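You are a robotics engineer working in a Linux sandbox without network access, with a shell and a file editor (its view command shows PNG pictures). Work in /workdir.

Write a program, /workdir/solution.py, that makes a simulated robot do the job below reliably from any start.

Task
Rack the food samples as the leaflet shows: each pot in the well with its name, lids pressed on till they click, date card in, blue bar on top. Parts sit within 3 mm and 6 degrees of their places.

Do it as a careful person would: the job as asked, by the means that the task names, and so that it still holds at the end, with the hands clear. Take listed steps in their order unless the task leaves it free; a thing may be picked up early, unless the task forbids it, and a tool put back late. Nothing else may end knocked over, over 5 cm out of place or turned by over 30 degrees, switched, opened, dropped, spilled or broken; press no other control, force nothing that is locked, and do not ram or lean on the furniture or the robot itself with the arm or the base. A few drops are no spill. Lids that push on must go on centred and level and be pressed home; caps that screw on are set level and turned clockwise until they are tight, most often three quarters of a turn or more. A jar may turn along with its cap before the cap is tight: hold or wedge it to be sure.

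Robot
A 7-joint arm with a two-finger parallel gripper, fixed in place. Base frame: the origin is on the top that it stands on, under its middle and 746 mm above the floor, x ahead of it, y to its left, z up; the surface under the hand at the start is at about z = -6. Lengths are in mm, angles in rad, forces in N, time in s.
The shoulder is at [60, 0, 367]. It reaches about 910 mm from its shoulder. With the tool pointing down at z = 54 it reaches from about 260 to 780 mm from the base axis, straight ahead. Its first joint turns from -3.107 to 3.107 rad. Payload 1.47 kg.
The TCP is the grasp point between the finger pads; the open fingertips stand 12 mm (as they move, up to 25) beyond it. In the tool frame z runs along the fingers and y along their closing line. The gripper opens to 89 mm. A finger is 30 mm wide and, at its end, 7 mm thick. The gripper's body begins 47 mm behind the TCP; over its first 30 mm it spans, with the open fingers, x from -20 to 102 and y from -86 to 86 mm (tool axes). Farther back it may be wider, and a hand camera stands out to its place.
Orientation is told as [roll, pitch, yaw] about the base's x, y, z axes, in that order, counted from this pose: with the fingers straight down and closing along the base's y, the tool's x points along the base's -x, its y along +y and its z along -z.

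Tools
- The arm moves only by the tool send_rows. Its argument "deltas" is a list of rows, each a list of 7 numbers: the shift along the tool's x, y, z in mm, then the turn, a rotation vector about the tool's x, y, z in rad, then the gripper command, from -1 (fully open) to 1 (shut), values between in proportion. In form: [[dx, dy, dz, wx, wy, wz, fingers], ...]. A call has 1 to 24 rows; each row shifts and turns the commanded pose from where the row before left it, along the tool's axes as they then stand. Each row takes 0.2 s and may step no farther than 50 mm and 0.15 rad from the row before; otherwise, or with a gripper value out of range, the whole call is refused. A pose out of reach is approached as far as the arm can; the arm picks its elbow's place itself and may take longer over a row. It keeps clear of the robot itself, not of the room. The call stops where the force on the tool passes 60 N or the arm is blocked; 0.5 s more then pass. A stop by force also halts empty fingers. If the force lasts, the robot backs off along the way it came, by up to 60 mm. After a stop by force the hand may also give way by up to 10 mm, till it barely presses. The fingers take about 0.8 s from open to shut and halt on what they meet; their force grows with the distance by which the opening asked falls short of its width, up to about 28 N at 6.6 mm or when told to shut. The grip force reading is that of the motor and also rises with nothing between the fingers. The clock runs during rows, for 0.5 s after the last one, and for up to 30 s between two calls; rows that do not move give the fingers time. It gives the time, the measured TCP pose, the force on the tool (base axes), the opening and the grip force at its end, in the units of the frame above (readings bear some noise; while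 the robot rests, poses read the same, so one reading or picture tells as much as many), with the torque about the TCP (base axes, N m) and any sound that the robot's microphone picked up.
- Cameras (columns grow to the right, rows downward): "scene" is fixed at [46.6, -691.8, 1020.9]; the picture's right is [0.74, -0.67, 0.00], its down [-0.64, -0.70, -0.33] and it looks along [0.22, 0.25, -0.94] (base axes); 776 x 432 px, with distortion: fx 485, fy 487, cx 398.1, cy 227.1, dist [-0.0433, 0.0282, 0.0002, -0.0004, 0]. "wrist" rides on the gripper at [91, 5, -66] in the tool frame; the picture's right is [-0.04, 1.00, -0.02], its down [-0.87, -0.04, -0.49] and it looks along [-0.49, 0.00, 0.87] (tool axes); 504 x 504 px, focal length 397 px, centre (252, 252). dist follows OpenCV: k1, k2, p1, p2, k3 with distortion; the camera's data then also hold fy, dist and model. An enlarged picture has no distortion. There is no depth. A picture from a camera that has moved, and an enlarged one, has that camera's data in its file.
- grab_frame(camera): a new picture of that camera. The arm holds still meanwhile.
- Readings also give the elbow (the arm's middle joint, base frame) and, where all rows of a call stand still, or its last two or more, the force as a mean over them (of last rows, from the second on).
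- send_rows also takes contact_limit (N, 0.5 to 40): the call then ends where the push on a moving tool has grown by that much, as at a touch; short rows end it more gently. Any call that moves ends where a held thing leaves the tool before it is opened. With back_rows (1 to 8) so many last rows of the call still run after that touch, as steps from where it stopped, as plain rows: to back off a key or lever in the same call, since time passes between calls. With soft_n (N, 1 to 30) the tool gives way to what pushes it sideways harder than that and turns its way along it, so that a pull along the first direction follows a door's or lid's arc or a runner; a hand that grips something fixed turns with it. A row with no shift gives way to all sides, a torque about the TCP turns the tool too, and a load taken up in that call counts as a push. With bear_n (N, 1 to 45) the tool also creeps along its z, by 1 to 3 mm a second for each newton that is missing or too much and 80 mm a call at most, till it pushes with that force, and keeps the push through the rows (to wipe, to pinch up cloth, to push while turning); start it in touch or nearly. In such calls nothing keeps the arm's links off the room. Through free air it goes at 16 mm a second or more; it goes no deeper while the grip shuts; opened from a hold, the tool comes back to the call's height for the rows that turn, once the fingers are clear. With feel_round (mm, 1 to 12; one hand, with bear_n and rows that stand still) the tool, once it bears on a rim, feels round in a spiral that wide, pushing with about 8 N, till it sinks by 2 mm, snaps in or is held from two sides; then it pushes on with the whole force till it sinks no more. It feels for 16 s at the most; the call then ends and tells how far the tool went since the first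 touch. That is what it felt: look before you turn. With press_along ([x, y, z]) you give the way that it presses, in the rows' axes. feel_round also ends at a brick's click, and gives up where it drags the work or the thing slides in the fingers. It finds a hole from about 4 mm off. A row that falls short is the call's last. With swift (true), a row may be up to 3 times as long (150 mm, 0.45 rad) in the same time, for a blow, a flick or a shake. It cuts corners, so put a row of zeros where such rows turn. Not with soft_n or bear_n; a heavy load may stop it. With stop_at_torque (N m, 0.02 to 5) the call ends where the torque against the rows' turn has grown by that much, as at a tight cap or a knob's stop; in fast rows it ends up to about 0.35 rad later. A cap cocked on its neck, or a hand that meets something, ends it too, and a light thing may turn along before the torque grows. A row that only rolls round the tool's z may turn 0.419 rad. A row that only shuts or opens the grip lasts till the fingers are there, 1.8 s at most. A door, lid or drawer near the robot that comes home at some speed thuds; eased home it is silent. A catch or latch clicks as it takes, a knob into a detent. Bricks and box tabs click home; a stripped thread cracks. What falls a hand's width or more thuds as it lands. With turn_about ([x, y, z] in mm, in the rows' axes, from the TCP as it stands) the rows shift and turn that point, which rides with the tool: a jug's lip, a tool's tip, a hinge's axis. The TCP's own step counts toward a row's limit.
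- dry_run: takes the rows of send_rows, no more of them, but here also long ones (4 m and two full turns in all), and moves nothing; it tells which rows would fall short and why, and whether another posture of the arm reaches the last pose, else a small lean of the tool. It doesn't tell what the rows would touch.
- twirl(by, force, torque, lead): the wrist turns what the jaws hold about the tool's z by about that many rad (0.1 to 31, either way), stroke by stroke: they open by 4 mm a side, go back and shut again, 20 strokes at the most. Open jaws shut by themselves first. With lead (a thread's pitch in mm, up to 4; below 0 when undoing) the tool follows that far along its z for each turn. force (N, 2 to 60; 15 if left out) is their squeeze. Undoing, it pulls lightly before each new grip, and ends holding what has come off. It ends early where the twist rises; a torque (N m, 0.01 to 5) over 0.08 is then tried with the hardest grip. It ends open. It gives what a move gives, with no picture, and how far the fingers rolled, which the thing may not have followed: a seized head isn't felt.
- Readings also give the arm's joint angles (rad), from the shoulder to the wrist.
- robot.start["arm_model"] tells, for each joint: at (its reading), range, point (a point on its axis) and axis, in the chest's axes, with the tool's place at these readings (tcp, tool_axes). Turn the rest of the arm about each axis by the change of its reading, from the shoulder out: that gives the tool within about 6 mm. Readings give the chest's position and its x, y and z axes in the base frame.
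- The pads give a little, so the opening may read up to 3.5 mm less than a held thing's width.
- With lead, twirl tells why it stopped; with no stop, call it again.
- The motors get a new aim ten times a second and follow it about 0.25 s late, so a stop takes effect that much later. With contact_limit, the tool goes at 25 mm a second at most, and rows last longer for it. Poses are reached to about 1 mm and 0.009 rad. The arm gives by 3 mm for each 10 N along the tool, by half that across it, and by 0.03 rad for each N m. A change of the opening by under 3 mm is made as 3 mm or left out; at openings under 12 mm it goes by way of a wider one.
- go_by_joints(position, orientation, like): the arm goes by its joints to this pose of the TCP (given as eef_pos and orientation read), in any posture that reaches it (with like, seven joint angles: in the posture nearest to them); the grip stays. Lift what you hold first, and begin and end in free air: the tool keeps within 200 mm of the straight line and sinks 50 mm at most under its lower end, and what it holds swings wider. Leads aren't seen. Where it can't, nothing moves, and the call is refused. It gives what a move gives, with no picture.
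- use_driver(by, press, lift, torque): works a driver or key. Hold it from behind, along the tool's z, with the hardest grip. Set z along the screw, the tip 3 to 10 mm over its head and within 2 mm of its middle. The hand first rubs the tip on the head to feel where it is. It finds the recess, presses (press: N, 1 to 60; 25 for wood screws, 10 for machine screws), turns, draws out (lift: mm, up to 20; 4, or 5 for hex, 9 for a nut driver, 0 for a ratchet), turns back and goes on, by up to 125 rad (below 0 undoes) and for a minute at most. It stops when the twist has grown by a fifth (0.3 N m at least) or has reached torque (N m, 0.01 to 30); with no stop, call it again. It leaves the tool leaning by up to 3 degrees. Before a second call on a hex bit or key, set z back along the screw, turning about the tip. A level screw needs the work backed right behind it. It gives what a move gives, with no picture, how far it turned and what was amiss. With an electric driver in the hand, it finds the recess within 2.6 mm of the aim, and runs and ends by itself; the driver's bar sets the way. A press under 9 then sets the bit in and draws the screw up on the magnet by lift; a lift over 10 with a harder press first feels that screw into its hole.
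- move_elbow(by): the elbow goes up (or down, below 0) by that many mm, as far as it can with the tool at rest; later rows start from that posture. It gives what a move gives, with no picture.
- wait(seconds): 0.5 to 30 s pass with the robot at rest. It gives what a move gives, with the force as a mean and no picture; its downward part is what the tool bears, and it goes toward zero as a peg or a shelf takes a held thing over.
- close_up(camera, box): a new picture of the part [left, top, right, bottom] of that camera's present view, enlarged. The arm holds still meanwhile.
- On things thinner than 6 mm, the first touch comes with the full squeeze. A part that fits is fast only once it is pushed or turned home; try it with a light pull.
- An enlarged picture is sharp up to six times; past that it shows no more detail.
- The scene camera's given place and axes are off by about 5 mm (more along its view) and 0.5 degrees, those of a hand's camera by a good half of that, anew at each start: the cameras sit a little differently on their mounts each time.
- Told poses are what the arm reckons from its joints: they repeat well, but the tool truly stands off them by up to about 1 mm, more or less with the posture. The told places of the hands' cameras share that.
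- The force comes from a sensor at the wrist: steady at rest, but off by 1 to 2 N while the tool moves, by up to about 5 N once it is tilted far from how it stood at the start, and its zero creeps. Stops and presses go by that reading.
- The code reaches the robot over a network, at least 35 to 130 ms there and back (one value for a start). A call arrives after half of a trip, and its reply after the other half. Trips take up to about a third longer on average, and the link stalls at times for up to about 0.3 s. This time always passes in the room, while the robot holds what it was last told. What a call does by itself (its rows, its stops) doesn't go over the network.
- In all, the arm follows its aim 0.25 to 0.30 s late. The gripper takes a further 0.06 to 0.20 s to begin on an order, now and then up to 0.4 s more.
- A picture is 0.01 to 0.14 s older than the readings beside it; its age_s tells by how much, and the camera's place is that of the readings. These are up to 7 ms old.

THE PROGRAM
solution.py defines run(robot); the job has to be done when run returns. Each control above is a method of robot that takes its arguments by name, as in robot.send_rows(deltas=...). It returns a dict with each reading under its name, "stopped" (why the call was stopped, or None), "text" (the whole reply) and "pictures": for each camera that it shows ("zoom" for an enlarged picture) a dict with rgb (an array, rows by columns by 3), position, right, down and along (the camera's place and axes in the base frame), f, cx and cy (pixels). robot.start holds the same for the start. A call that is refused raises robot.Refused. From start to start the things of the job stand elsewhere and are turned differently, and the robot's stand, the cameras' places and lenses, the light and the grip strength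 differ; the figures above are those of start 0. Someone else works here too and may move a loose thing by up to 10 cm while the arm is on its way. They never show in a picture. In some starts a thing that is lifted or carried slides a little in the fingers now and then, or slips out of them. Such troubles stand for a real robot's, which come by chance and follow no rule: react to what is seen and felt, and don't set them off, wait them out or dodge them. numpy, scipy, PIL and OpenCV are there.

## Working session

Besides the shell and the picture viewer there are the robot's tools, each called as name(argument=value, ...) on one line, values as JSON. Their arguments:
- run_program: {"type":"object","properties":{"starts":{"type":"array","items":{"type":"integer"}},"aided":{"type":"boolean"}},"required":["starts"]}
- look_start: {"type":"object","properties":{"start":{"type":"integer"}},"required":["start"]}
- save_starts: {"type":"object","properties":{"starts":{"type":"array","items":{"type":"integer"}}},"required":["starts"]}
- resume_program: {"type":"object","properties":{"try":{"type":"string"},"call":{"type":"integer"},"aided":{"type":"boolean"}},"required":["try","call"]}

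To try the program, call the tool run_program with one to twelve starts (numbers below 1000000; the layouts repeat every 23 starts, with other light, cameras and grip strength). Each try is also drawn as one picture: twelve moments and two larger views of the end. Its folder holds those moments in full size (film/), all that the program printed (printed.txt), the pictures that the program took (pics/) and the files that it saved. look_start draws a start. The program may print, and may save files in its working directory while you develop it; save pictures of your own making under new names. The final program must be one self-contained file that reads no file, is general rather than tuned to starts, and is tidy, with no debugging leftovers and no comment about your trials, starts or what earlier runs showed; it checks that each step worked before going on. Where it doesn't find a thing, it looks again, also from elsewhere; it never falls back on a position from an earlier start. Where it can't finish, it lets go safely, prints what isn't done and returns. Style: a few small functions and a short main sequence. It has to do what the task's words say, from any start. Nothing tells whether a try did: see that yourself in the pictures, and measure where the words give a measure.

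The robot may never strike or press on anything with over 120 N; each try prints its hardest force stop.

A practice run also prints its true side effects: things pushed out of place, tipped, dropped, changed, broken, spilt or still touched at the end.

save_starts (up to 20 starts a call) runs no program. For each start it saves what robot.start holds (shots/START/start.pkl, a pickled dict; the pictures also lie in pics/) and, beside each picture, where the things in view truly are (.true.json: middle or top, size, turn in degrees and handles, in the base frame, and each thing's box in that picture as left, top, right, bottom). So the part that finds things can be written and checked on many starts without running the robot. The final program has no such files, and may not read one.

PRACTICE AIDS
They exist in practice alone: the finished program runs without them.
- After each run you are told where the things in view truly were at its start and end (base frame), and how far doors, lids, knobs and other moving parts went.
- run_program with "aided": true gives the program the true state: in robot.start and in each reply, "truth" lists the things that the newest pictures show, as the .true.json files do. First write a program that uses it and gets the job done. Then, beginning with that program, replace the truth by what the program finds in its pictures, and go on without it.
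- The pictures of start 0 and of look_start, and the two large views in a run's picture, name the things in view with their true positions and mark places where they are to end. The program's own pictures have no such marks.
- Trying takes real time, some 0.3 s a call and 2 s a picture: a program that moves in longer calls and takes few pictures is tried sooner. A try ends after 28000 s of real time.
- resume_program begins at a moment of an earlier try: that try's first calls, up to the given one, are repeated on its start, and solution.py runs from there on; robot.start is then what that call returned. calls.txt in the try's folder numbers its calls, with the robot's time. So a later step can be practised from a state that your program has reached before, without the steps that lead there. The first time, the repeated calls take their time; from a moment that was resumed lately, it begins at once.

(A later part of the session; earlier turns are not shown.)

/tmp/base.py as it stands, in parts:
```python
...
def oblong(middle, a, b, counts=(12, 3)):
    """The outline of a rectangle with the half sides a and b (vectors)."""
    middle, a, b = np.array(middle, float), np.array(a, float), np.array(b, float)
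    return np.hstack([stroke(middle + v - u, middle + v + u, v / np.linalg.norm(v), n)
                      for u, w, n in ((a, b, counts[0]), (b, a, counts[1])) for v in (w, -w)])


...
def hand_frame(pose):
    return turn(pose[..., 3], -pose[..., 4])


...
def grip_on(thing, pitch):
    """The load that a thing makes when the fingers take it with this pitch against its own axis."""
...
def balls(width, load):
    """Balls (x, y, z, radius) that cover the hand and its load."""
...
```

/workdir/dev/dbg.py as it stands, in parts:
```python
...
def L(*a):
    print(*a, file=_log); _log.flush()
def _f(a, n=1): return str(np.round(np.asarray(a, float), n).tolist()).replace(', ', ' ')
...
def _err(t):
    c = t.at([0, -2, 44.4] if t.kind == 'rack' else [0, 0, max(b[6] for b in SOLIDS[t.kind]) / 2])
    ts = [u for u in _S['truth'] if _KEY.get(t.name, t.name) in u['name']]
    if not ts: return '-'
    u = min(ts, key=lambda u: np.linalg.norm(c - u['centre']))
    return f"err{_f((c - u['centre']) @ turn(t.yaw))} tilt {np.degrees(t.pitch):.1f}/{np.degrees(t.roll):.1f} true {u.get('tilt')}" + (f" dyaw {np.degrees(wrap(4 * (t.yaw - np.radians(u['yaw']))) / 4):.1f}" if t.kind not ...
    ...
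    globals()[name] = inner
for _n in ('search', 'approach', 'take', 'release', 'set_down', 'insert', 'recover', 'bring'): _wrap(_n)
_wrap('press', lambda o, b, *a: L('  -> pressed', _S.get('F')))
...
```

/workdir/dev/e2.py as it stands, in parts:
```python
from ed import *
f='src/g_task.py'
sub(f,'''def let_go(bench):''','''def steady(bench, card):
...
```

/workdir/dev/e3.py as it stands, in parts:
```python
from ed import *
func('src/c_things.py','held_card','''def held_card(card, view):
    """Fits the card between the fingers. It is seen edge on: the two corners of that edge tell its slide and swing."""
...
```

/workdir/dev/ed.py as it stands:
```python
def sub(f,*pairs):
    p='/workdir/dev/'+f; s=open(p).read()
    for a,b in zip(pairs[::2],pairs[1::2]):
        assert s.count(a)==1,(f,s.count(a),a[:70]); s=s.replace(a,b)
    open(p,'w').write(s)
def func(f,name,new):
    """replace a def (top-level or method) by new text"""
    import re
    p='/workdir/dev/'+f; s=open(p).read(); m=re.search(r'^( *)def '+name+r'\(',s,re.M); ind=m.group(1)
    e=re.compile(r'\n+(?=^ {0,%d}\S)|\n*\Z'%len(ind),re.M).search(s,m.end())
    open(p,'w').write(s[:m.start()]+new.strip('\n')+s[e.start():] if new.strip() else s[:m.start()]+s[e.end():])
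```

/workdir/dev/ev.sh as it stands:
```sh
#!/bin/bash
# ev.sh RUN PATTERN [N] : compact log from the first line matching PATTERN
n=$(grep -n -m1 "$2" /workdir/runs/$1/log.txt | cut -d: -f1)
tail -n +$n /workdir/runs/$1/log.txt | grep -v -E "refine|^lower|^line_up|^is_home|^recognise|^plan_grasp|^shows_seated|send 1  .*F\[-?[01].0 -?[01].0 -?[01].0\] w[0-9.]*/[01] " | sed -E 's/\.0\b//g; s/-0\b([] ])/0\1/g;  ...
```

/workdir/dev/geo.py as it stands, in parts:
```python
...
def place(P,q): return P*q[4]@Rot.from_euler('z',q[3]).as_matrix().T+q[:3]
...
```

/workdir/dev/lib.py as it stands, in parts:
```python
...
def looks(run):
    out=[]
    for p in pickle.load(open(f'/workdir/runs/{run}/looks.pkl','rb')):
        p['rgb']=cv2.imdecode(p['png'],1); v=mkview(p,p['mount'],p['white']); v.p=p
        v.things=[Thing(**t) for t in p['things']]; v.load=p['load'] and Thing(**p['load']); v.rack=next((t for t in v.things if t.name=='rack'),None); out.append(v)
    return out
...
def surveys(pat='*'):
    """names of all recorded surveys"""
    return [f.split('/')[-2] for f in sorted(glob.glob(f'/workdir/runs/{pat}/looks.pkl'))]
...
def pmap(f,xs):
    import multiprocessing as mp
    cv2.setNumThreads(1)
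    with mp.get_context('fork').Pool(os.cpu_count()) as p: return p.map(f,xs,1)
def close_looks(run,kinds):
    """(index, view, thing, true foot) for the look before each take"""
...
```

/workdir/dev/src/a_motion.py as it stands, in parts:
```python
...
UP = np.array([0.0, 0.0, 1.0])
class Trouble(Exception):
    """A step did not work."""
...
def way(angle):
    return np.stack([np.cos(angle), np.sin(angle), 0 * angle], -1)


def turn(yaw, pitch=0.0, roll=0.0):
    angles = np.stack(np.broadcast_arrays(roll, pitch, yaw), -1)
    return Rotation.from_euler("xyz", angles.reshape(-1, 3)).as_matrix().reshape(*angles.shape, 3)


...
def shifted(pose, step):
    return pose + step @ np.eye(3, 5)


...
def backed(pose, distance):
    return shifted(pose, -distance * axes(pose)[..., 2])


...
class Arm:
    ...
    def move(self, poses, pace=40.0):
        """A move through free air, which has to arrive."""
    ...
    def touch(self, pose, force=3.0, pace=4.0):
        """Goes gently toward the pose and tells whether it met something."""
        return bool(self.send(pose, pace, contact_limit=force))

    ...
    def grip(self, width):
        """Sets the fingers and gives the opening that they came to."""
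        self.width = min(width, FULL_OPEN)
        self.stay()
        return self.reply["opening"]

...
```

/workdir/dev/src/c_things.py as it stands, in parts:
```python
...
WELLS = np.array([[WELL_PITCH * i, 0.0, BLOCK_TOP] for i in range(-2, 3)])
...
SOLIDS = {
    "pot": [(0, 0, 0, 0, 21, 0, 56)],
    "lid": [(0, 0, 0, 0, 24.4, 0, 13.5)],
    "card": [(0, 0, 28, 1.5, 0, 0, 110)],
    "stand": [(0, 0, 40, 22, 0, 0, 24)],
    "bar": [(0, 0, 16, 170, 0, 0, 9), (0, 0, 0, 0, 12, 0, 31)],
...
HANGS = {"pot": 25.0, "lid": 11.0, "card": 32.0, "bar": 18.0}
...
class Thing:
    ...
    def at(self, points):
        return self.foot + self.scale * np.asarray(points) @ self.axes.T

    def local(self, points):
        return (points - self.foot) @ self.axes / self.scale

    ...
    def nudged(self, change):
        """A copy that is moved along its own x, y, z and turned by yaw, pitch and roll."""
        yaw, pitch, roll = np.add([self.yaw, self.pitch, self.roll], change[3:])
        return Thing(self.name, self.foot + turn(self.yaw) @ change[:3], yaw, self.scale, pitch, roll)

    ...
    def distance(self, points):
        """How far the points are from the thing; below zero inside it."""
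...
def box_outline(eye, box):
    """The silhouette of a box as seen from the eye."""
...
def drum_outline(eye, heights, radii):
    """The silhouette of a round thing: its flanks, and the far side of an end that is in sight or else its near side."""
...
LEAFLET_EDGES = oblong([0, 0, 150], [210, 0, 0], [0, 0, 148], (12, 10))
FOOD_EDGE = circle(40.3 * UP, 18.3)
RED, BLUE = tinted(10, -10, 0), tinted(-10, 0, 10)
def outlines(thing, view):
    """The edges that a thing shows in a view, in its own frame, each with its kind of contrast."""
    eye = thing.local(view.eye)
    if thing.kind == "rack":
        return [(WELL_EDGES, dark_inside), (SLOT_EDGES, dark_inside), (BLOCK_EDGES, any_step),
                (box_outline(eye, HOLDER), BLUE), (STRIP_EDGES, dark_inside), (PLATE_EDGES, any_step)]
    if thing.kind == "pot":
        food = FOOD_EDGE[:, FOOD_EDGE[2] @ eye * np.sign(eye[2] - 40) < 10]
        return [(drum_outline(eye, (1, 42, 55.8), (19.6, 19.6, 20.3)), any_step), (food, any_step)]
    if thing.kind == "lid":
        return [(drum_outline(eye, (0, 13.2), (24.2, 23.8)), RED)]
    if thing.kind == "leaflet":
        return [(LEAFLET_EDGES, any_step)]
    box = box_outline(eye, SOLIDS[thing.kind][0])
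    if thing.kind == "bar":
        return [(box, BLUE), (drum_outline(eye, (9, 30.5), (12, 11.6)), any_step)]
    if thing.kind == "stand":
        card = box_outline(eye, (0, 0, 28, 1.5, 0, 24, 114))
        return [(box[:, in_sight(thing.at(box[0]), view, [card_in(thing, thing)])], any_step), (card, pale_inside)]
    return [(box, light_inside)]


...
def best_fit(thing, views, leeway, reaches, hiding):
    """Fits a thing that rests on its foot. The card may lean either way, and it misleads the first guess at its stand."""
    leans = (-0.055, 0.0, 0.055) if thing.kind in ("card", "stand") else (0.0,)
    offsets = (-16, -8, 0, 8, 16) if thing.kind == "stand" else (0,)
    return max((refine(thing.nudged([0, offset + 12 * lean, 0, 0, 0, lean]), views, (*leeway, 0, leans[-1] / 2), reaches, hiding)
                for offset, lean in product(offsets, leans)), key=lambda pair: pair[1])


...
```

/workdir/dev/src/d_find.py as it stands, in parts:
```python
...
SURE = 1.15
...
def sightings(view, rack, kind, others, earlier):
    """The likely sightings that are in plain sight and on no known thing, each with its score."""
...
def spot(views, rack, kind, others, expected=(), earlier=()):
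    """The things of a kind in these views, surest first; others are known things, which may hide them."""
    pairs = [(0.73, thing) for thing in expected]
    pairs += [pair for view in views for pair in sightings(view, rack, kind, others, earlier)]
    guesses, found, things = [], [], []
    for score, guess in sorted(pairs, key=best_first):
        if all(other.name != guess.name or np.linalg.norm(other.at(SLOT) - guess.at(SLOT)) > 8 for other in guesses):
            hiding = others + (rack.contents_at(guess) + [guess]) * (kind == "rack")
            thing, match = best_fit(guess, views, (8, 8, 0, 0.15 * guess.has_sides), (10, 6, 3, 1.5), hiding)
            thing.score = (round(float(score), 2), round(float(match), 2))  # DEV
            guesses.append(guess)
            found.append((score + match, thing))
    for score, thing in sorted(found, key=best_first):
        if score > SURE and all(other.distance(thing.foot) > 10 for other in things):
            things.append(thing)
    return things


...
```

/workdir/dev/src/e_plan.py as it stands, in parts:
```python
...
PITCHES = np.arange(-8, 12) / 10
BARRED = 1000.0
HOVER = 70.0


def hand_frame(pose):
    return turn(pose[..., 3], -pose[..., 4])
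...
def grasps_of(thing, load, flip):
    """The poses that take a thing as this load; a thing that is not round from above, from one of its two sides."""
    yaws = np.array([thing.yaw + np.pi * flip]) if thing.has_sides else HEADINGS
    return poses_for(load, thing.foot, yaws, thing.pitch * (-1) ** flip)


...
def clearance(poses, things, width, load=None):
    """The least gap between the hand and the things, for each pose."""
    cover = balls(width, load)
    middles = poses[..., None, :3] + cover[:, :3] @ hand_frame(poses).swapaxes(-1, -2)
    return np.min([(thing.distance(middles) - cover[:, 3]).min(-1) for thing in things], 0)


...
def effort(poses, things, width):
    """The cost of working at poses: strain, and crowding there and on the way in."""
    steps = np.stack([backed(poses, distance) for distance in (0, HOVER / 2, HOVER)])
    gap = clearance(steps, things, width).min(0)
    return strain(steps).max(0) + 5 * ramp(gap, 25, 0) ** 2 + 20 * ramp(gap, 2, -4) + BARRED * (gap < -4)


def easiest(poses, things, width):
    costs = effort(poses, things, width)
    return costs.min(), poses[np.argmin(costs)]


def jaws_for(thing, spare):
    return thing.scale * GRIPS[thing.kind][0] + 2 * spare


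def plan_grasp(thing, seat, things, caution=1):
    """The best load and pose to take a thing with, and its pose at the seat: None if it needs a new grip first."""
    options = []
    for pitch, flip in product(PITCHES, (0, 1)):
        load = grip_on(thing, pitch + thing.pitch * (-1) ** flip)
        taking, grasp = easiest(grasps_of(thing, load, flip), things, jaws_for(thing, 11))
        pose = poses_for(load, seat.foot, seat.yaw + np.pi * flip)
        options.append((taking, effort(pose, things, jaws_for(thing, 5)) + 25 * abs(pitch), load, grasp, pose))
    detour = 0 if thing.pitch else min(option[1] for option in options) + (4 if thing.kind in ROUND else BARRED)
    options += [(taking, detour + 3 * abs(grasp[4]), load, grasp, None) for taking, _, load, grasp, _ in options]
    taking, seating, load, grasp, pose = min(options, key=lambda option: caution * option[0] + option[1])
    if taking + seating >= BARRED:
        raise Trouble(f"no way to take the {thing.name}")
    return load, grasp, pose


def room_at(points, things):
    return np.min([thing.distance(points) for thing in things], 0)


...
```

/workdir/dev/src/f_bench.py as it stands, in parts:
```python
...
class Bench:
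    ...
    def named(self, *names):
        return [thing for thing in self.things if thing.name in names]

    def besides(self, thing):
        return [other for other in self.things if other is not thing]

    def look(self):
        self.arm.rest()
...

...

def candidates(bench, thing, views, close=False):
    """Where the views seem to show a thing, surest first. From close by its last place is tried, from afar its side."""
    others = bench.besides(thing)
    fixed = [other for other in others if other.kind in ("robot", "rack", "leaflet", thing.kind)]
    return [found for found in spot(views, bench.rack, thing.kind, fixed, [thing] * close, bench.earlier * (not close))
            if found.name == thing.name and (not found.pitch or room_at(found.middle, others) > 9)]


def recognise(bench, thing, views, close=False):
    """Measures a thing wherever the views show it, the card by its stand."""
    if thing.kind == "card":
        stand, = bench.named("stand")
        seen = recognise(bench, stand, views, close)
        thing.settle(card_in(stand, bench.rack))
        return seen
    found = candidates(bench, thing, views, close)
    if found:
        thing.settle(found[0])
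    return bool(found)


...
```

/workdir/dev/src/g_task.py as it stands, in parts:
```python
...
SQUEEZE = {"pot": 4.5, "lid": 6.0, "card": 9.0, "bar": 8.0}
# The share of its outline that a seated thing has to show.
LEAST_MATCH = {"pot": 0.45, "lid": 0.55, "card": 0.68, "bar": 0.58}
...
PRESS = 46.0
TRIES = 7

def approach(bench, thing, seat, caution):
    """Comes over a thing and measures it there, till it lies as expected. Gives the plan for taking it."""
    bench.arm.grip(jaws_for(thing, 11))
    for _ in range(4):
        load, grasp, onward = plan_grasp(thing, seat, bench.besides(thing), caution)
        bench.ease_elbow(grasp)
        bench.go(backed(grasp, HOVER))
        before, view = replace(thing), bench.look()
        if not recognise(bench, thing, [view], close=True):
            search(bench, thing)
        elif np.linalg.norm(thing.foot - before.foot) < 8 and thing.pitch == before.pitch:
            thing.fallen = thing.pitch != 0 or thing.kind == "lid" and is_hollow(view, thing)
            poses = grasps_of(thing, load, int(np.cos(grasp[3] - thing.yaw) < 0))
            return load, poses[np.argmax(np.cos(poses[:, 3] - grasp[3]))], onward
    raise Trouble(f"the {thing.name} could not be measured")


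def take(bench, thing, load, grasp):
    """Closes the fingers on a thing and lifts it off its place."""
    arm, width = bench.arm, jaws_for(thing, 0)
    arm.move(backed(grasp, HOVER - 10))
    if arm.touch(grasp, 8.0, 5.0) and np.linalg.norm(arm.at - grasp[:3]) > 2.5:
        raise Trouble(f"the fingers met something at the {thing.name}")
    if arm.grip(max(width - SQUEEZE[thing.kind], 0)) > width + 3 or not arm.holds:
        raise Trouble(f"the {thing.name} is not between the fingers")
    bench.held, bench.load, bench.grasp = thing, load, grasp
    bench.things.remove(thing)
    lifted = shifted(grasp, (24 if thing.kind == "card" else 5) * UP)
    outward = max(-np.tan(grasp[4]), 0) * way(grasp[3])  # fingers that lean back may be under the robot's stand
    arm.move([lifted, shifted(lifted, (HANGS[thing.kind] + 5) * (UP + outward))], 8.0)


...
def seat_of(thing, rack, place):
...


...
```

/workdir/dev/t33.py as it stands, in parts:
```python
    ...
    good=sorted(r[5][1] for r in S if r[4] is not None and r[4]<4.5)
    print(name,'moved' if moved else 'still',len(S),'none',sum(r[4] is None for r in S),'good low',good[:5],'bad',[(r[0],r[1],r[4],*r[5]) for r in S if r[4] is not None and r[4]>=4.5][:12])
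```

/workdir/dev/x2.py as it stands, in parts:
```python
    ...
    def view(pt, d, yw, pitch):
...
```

View /workdir/dev/m.png

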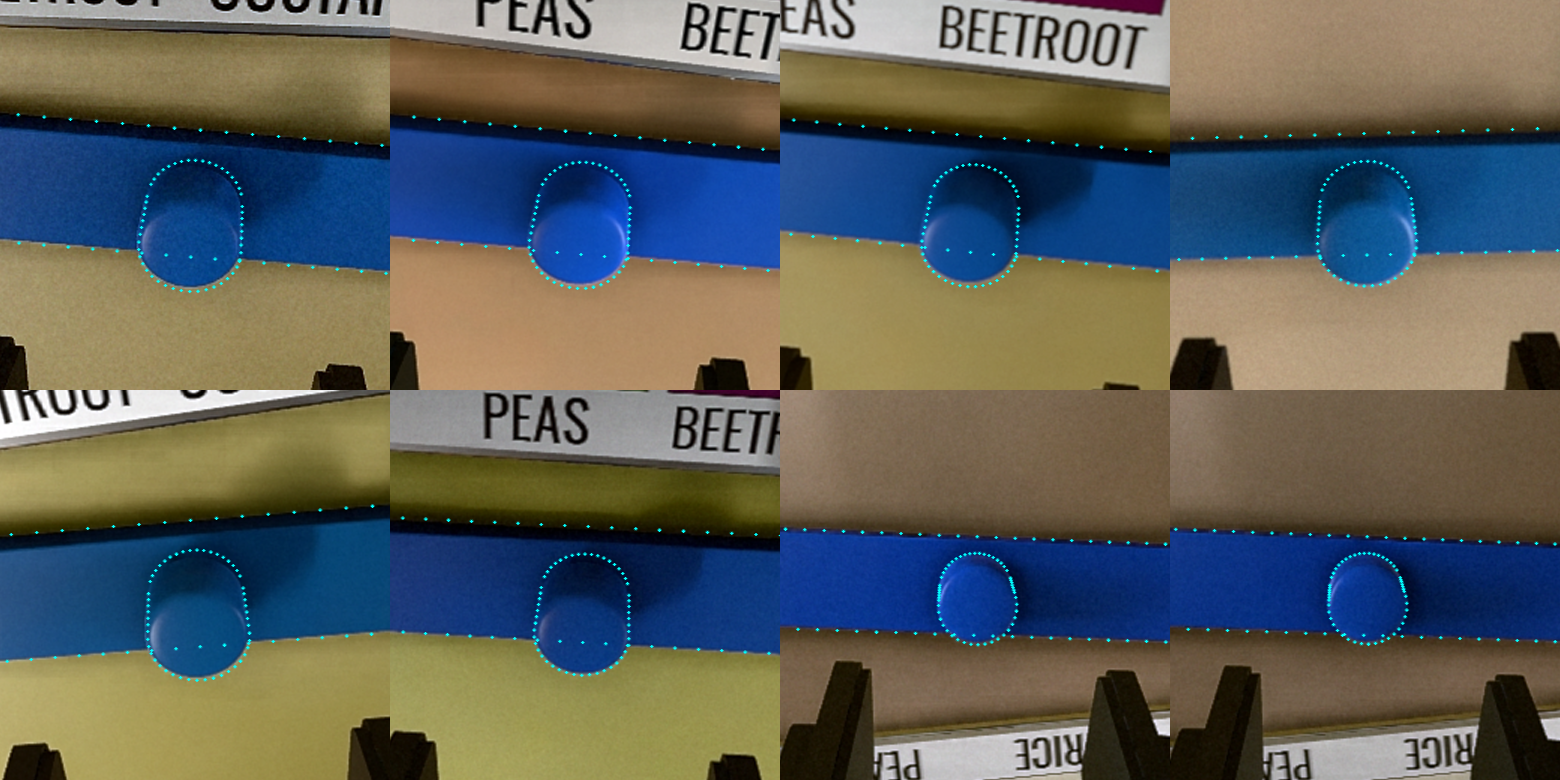

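```bash
cd /workdir/dev && cat > t35.py <<'E'
from lib import *
import lib
_o=outlines
TOP=oblong([0, 0, 9], [0, 170, 0], [16, 0, 0], (30, 6))
VAR={'a':(16,(9,30.5),(12,11.6)),'b':(15.8,(9,29.5),(11.6,11.4)),'c':(15.6,(9,30),(11.3,11.2)),'d':(15.8,(9,29),(11.8,11.8)),'e':(15.8,(9,30),(11,11))}
def one(run):
    for k,v,t,foot in close_looks(run,['bar']):
        out=[]
        for w,h,r in VAR.values():
            lib.outlines=lambda th,view:[(oblong([0, 0, 9], [0, 170, 0], [w, 0, 0], (30, 6)),BLUE),(drum_outline(th.local(view.eye),h,r),any_step)]
            hid=[o for o in v.things if o.kind in('robot','rack')]
            f,m=best_fit(t,[v],(8,8,0,.15),(10,6,3,1.5),hid)
            bad=max(mm for dy in (-60,-40,-25,-18,18,25,40,60) for ff,mm in [best_fit(t.nudged([0,dy,0,0,0,0]),[v],(8,8,0,.15),(10,6,3,1.5),hid)] if np.linalg.norm(ff.foot-f.foot)>4)
            out.append((m,bad,*((f.foot-foot)@turn(v.p['pose'][3]))[:2]))
        return out
R=np.array([r for r in pmap(one,surveys('029*')+surveys('03[46]*')) if r])
for i,k in enumerate(VAR): print(k,'good',np.sort(R[:,i,0])[:5],R[:,i,0].mean().round(2),'bad',np.sort(R[:,i,1])[-5:],'err',R[:,i,2:].mean(0),R[:,i,2:].std(0))
E
python3 t35.py
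```

```text
a good [0.6  0.67 0.7  0.73 0.74] 0.81 bad [0.59 0.63 0.66 0.78 0.83] err [0.57 0.04] [0.57 0.44]
b good [0.72 0.72 0.76 0.76 0.77] 0.81 bad [0.6  0.61 0.67 0.76 0.78] err [ 0.33 -0.05] [0.59 0.46]
c good [0.59 0.6  0.6  0.62 0.62] 0.7 bad [0.59 0.63 0.65 0.66 0.66] err [0.28 0.07] [0.6  0.53]
d good [0.76 0.76 0.8  0.8  0.81] 0.84 bad [0.61 0.62 0.65 0.78 0.78] err [0.36 0.07] [0.57 0.42]
e good [0.63 0.67 0.68 0.68 0.69] 0.74 bad [0.64 0.64 0.68 0.76 0.77] err [0.32 0.01] [0.6  0.63]
```

```bash
cd /workdir/dev && python3 - <<'E'
from ed import *
sub('src/c_things.py','''    box = box_outline(eye, SOLIDS[thing.kind][0])
    if thing.kind == "bar":
        return [(box, BLUE), (drum_outline(eye, (9, 30.5), (12, 11.6)), any_step)]
''','''    if thing.kind == "bar":
        return [(BAR_EDGES, BLUE), (drum_outline(eye, (9, 29), (11.8, 11.8)), any_step)]
    box = box_outline(eye, SOLIDS[thing.kind][0])
''','FOOD_EDGE = circle','BAR_EDGES = oblong([0, 0, 9], [0, 170, 0], [15.8, 0, 0], (18, 8))\nFOOD_EDGE = circle')
E
sed -i "s/,\[(r\[0\],r\[1\],r\[4\],\*r\[5\]) for r in S if r\[4\] is not None and r\[4\]>=4.5\]\[:12\])/,sorted([(r[5][1],r[5][0],r[4],r[0],r[1]) for r in S if r[4] is not None and r[4]>=4.5])[::-1][:8])/" t33.py; time python3 t33.py '029_*,03[46]_*' bar 6;  time python3 t33.py '03[46]_*' pot,lid 3
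```

```text
bar still 27 none 0 good low [0.69, 0.71, 0.75, 0.75, 0.76] bad []
bar moved 135 none 101 good low [0.44, 0.45, 0.48, 0.53, 0.72] bad [(0.59, 0.73, 24.4, '03498', 58), (0.54, 0.73, 25.9, '02985', 65), (0.51, 0.73, 10.1, '02985', 65), (0.5, 0.73, 14.0, '02941', 63), (0.49, 0.73, 24.4, '03493', 62), (0.49, 0.73, 23.5, '02986', 55), (0.48, 0.73, 22.5, '02983', 53), (0.46, 0.73, 24.1, '03698', 59)]
beetroot still 28 none 0 good low [0.57, 0.58, 0.59, 0.6, 0.62] bad []
beetroot moved 56 none 2 good low [0.57, 0.57, 0.58, 0.58, 0.59] bad [(0.47, 0.73, 48.8, '03490', 27)]
custard still 25 none 0 good low [0.62, 0.62, 0.68, 0.7, 0.71] bad []
custard moved 50 none 2 good low [0.62, 0.62, 0.62, 0.65, 0.68] bad []
lid still 110 none 0 good low [0.77, 0.77, 0.89, 0.89, 0.89] bad []
lid moved 220 none 0 good low [0.77, 0.77, 0.77, 0.77, 0.89] bad []
peas still 25 none 0 good low [0.56, 0.63, 0.65, 0.65, 0.66] bad []
peas moved 50 none 1 good low [0.59, 0.59, 0.64, 0.64, 0.65] bad [(0.48, 0.73, 14.7, '03491', 23)]
rice still 32 none 0 good low [0.55, 0.57, 0.57, 0.64, 0.68] bad []
rice moved 64 none 8 good low [0.57, 0.57, 0.57, 0.57, 0.6] bad [(0.5, 0.73, 41.0, '03491', 17), (0.49, 0.73, 17.9, '03491', 17), (0.49, 0.73, 14.0, '03492', 16), (0.47, 0.73, 16.7, '03492', 16)]
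stew still 25 none 0 good low [0.6, 0.6, 0.6, 0.61, 0.62] bad []
stew moved 50 none 6 good low [0.58, 0.58, 0.58, 0.61, 0.62] bad []
real	0m39.704s
user	1m15.675s
sys	0m0.830s

real	0m23.151s
user	0m44.168s
sys	0m0.709s
```

```bash
cd /workdir/dev && python3 - <<'E'
from ed import *
sub('src/d_find.py','''    """The things of a kind in these views, surest first; others are known things, which may hide them."""
    pairs = [(0.73, thing) for thing in expected]
    pairs += [pair for view in views for pair in sightings(view, rack, kind, others, earlier)]
''','''    """The things of a kind in these views, surest first.

    others are known things, which may hide them; expected are more guesses to try, each with its score.
    """
    pairs = [*expected, *(pair for view in views for pair in sightings(view, rack, kind, others, earlier))]
''')
f='src/f_bench.py'
func(f,'candidates','''def candidates(bench, thing, views, least=None):
    """Where the views seem to show a thing, surest first.

    With a least match, its last place is tried too. Without, it may have fallen on its side.
    """
    others = bench.besides(thing)
    fixed = [other for other in others if other.kind in ("robot", "rack", "leaflet", thing.kind)]
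    expected, earlier = ([(SURE - least, thing)], []) if least else ([], bench.earlier)
    return [found for found in spot(views, bench.rack, thing.kind, fixed, expected, earlier)
            if found.name == thing.name and (not found.pitch or room_at(found.middle, others) > 9)]
''')
sub(f,'def recognise(bench, thing, views, close=False):','def recognise(bench, thing, views, least=None):',
'recognise(bench, stand, views, close)','recognise(bench, stand, views, least)','found = candidates(bench, thing, views, close)','found = candidates(bench, thing, views, least)')
f='src/g_task.py'
sub(f,'''    bench.arm.grip(jaws_for(thing, 11))
    for _ in range(4):
''','''    bench.arm.grip(jaws_for(thing, WIDE))
    for doubt in (0.08, 0.0, -0.06, -0.06):
''','recognise(bench, thing, [view], close=True)','recognise(bench, thing, [view], LEAST_MATCH[thing.kind] + doubt)',
'# The share of its outline that a seated thing has to show.','# The share of its outline that a thing has to show where it is expected.',
'''    arm.move(backed(grasp, HOVER - 10))
''','''    if clearance(grasp, bench.besides(thing), arm.width) < 0:
        arm.grip(jaws_for(thing, NARROW))
    arm.move(backed(grasp, HOVER - 10))
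''','''        bench.arm.grip(jaws_for(thing, 11))
        bench.go''','''        bench.arm.grip(jaws_for(thing, WIDE))
        bench.go''')
f='src/e_plan.py'
sub(f,'HOVER = 70.0\n','HOVER = 70.0\n# The room between each finger and a thing that is to be taken: as a rule, and in a crowded place.\nWIDE, NARROW = 11.0, 4.0\n',
'''        taking, grasp = easiest(grasps_of(thing, load, flip), things, jaws_for(thing, 11))
''','''        taking, grasp = easiest(grasps_of(thing, load, flip), thing, things)
''')
func(f,'easiest','')
sub(f,'def plan_grasp(','''def easiest(grasps, thing, things):
    costs = np.minimum(effort(grasps, things, jaws_for(thing, WIDE)), effort(grasps, things, jaws_for(thing, NARROW)) + 12)
    return costs.min(), grasps[np.argmin(costs)]


def plan_grasp(''')
E
cat > t31.py <<'E'
from lib import *
Ls=looks('036_start103'); v=Ls[-1]
t=[t for t in v.things if t.name=='beetroot'][0]; oth=[o for o in v.things if o is not t]
t0=time.time(); r=plan_grasp(t,seat_of(t,v.rack,WELLS[3]),oth); print(r,time.time()-t0,[clearance(r[1],oth,jaws_for(t,s)) for s in (11,4)])
E
python3 t31.py; ./mk.sh && python3 smoke.py; ./ev.sh 036_start99 "^bring rice" 40 | grep -v "^look" | head -32;  ./ev.sh 036_start100 "^bring beet" 40 | grep -v "^look" | head -20
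```

```text
1539 ../solution.py
smoke done
bring rice
approach rice rice
-> [296.32 -168.6 49.67 -0.52 0] stretch 226 spin 0.1 
#62 send 10  [295.9 -169.1 119.9] [0 0 2.62] F[0 0 0] w61.2/0  
-> err[-1.3 -0.4 -0.6] tilt 0/0 true 0
take rice rice
#66 send 13 cl8 [297.1 -169.1 50.3] [0 0 2.62] F[0 0 0] w61.2/0  
!! TROUBLE in take the rice is not between the fingers
recover
#69 send 3  [296.4 -168.8 90.3] [0 0 2.62] F[0 0 0] w46.4/0  
search rack
#71 send 11  [475.4 -296.2 345.1] [0 0 2.52] F[0 0 0] w46.4/0  
#72 send 19  [434.3 58.1 360.2] [0 0.29 -3.05] F[0 0 0] w46.4/0  
moved rice sample pot [298, -169, 24] [277, -248, 24] tilt 0
-> err[0.3 -0.7 -0.3] tilt 0/0 true 0 dyaw -0.9
-> seated rice [5 1.4] 0.58 55
search rice
#75 go_b 0  [370.3 -195.1 370.7] [-0.01 0.14 2.52] F[0 0 0] w46.4/0  
-> err[-1.3 -1.5 -0.6] tilt 0/0 true 0
approach rice rice
-> [275.74 -249.49 49.67 -0.79 0] stretch 263 spin 0.1 
#79 go_b 0  [393.5 -386.3 344.6] [0 0 2.28] F[0 0 0] w61.2/0  
#80 send 10  [275.9 -249.1 119.9] [0 0 2.36] F[0 0 0] w61.2/0  
-> err[-0.2 -1 -0.6] tilt 0/0 true 0
take rice rice
#84 send 13 cl8 [277 -248.8 49.8] [0 0 2.36] F[0 0 0] w61.2/0  
#85 send 1  [276.9 -248.7 50] [0 0 2.36] F[0 0 0] w38.9/18  
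#86 send 5  [276.9 -249 85] [0 0 2.36] F[0 0 0] w38.9/18  
insert
#87 send 23  [375.6 64.8 114.3] [0 0 2.55] F[0 0 0] w38.9/19  
#88 send 1  [375.5 64.7 114] [0 0 2.55] F[0 0 0] w38.9/18  
moved rice sample pot [277, -248, 24] [376, 64, 88] tilt 0
bring beetroot
approach beetroot beetroot
-> [13.9 -421.08 52.33 -1.57 0] stretch 354 spin 0.1 
#115 send 8  [14.1 -420.3 122.7] [0 0 1.57] F[0 0 0] w61.5/0  
-> err[0.7 0.4 1.1] tilt 0/0 true 0
take beetroot beetroot
#119 send 13 cl8 [15 -420.8 52.7] [0 0 1.57] F[1 0 0] w61.5/0  
!! TROUBLE in take the beetroot is not between the fingers
recover
#122 send 3  [15.1 -420.6 93.6] [0 0 1.57] F[0 0 0] w47.7/0  
search rack
#124 send 10  [6.5 -507.5 345] [0 0 1.47] F[0 0 0] w47.7/0  
#125 go_b 0  [178 -368.5 354.7] [0 0.43 1.95] F[0 0 0] w47.7/0  
moved beetroot sample pot [16, -421, 25] [7, -489, 25] tilt 0
-> err[0.4 -0.4 0.7] tilt 0/0 true 0 dyaw 0.3
-> seated beetroot [-0.4 -0.2] 0.74 41
search beetroot
#128 send 19  [-8.7 -382.8 352.6] [0 0.44 1.47] F[0 0 0] w47.7/0  
-> err[-1.5 6 1.1] tilt 0/0 true 0
approach beetroot beetrootTraceback (most recent call last):
  File "/workdir/dev/t31.py", line 4, in <module>
    t0=time.time(); r=plan_grasp(t,seat_of(t,v.rack,WELLS[3]),oth); print(r,time.time()-t0,[clearance(r[1],oth,jaws_for(t,s)) for s in (11,4)])
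                      ~~~~~~~~~~^^^^^^^^^^^^^^^^^^^^^^^^^^^^^^^^^^
  File "<string>", line 904, in plan_grasp
lib.Trouble: no way to take the beetroot
```

```bash
cd /workdir/dev && cat > t31.py <<'E'
from lib import *
Ls=looks('036_start103'); v=Ls[-1]
t=[t for t in v.things if t.name=='beetroot'][0]; oth=[o for o in v.things if o is not t]
lf=[o for o in oth if o.name=='leaflet'][0]; print(lf, lf.local(t.at([[0,0,56],[0,0,28]])))
for pitch in (0.2,0.6):
  for sp in (11,4,0):
    load = grip_on(t, pitch + t.pitch); g=grasps_of(t,load,0)[0]
    cover=balls(jaws_for(t,sp),None); mid=g[:3]+cover[:,:3]@hand_frame(g).T; d=lf.distance(mid)-cover[:,3]
    print(pitch,sp,d.min().round(1),cover[d.argmin()],lf.local(mid[d.argmin()]), lf.local(mid[:3])[:,1])
E
python3 t31.py
```

```text
Thing(name='leaflet', foot=array([447.77, 411.02,  -7.5 ]), yaw=np.float64(6.148100803290506), scale=np.float64(1.0399683431943703), pitch=np.float64(0.0), roll=np.float64(-0.5127192297989622), fallen=False, contents=[]) [[-146.99  -20.71   11.48]
 [-171.74  -32.11    5.06]]
0.2 11 -10.2 [ 9.   39.84  2.44  7.  ] [-166.19   -0.96   44.05] [0.44 3.93 7.41]
0.2 4 -7.9 [  0.    29.84 -18.36   4.  ] [-165.68    0.25   20.27] [-3.23  0.25  3.73]
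0.2 0 -6.7 [ 12.    25.84 -19.48   4.  ] [-153.69    1.38   22.32] [-5.59 -2.11  1.38]
0.6 11 -6.7 [ 0.   47.84 25.44 16.  ] [-193.92  -12.96   53.19] [3.24 3.92 4.61]
0.6 4 -7.9 [-12.    29.84 -18.36   4.  ] [-173.23   -0.24   12.99] [-0.24  0.45  1.13]
0.6 0 -7.0 [ 12.    25.84 -19.48   4.  ] [-154.06   -1.15   26.41] [-2.52 -1.83 -1.15]
```

```bash
cd /workdir/dev && python3 - <<'E'
from ed import *
f='src/e_plan.py'
sub(f,'''    options = []
    for pitch, flip in product(PITCHES, (0, 1)):
        load = grip_on(thing, pitch + thing.pitch * (-1) ** flip)
''','''    options, ends = [], (0, 40) if thing.pitch and thing.kind == "pot" else (0,)  # a fallen pot may be taken near either end
    for pitch, flip, end in product(PITCHES, (0, 1), ends):
        load = grip_on(thing, pitch + thing.pitch * (-1) ** flip)
        load.foot = load.at(end * UP)
''','options.append((taking, effort','options.append((taking + end / 10, effort')
f='src/g_task.py'
func(f,'take','''def reach_round(bench, thing, grasp):
    """Lowers the open fingers round a thing."""
    arm = bench.arm
    if clearance(grasp, bench.besides(thing), arm.width) < 0:
        arm.grip(jaws_for(thing, NARROW))
    arm.move(backed(grasp, HOVER - 10))
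    if arm.touch(grasp, 8.0, 5.0) and np.linalg.norm(arm.at - grasp[:3]) > 2.5:
        raise Trouble(f"the fingers met something at the {thing.name}")


def is_in_place(bench, thing):
    """Whether a thing still lies where it was measured, now that the fingers are round it."""
    marker = bench.named("stand")[0] if thing.kind == "card" else thing
    found = candidates(bench, marker, [bench.look()], LEAST_MATCH[thing.kind])
    L("  -> in place", thing.name, [(_f(marker.local(f.foot)), f.score) for f in found[:1]], _err(marker))  # DEV
    return bool(found) and np.linalg.norm(found[0].foot - marker.foot) < 4


def take(bench, thing, load, grasp):
    """Closes the fingers on a thing and lifts it off its place."""
    arm, width = bench.arm, jaws_for(thing, 0)
    if arm.grip(max(width - SQUEEZE[thing.kind], 0)) > width + 3 or not arm.holds:
        raise Trouble(f"the {thing.name} is not between the fingers")
    bench.held, bench.load, bench.grasp = thing, load, grasp
    bench.things.remove(thing)
    lifted = shifted(grasp, (24 if thing.kind == "card" else 5) * UP)
    outward = max(-np.tan(grasp[4]), 0) * way(grasp[3])  # fingers that lean back may be under the robot's stand
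    arm.move([lifted, shifted(lifted, (HANGS[thing.kind] + 5) * (UP + outward))], 8.0)
''')
sub(f,'''        take(bench, thing, load, grasp)
        set_down''','''        reach_round(bench, thing, grasp)
        take(bench, thing, load, grasp)
        set_down''','''            take(bench, thing, load, grasp)
            if thing.fallen''','''            reach_round(bench, thing, grasp)
            if attempt < 2 and not is_in_place(bench, thing):
                raise Trouble(f"the {thing.name} has been moved")
            take(bench, thing, load, grasp)
            if thing.fallen''','TRIES = 7','TRIES = 8')
sub('dbg.py',"'approach', 'take',","'approach', 'reach_round', 'take',")
E
cat > t31.py <<'E'
from lib import *
Ls=looks('036_start103'); v=Ls[-1]
t=[t for t in v.things if t.name=='beetroot'][0]; oth=[o for o in v.things if o is not t]
t0=time.time(); r=plan_grasp(t,seat_of(t,v.rack,WELLS[3]),oth); print(r,time.time()-t0,[clearance(r[1],oth,jaws_for(t,s)) for s in (11,4)])
E
python3 t31.py; ./mk.sh && python3 smoke.py; cat brief.py
```

```text
(Thing(name='beetroot', foot=array([ -9.1 ,   0.  , -11.73]), yaw=0.0, scale=np.float64(1.0399683431943703), pitch=np.float64(1.9707963267948965), roll=0.0, fallen=False, contents=[]), array([243.46, 400.07,  27.81,   0.35,   0.4 ]), None) 0.24929022789001465 [np.float64(2.4973937215414974), np.float64(6.183683698336713)]
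1557 ../solution.py
smoke done
# brief.py PATTERN : one line of statistics and the unusual events per run
import glob,re,sys,numpy as np
for d in sorted(glob.glob('/workdir/runs/'+sys.argv[1])):
    try: T=open(d+'/log.txt').read()
    except: continue
    ev=[];cur=''
    for l in T.splitlines():
        if l.startswith('bring'): cur=l.split()[1][:4]
        if l.startswith('press'): cur='press'
        if m:=re.match(r'\s+#(\d+)',l): n=m[1]
        if 'TROUBLE' in l and 'in bring' not in l or 'HEARD' in l or 'Error' in l: ev.append(f'#{n} '+l.replace('!! ','').replace('TROUBLE in ','')[:75])
        elif l.startswith('search') and 'rack' not in l: ev.append(l)
        elif 'regrasp' in l: ev.append('re')
        elif 'feel_round' in l: ev.append('feel')
        elif 'passed its limit' in l: ev.append(f'#{n} {cur} FORCE '+re.search(r'limit at (\d+)',l)[1])
        elif (m:=re.search(r'-> above (\S+)',l)) and abs(float(m[1]))>2.5: ev.append(f'{cur} {m[1]}')
    S={}
    for k,x,y,m,u in re.findall(r'seated (\w+) \[(\S+) (\S+)\] (\S+) (\d*)',T):
        S.setdefault(k if k in('lid','card','bar') else 'pot',[]).append((np.hypot(float(x),float(y)),-float(m),float(u or 0)))
    rm=[float(m) for m in re.findall(r'refine rack d .*? m (\S+)',T)]
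    print(d.split('/')[-1],' '.join(f'{k}:d{np.max(v,0)[0]:.1f},m{-np.max(v,0)[1]:.2f}'+(f',u{np.max(v,0)[2]:.0f}' if k=='pot' else '') for k,v in S.items()),'|',' | '.join(ev))
```

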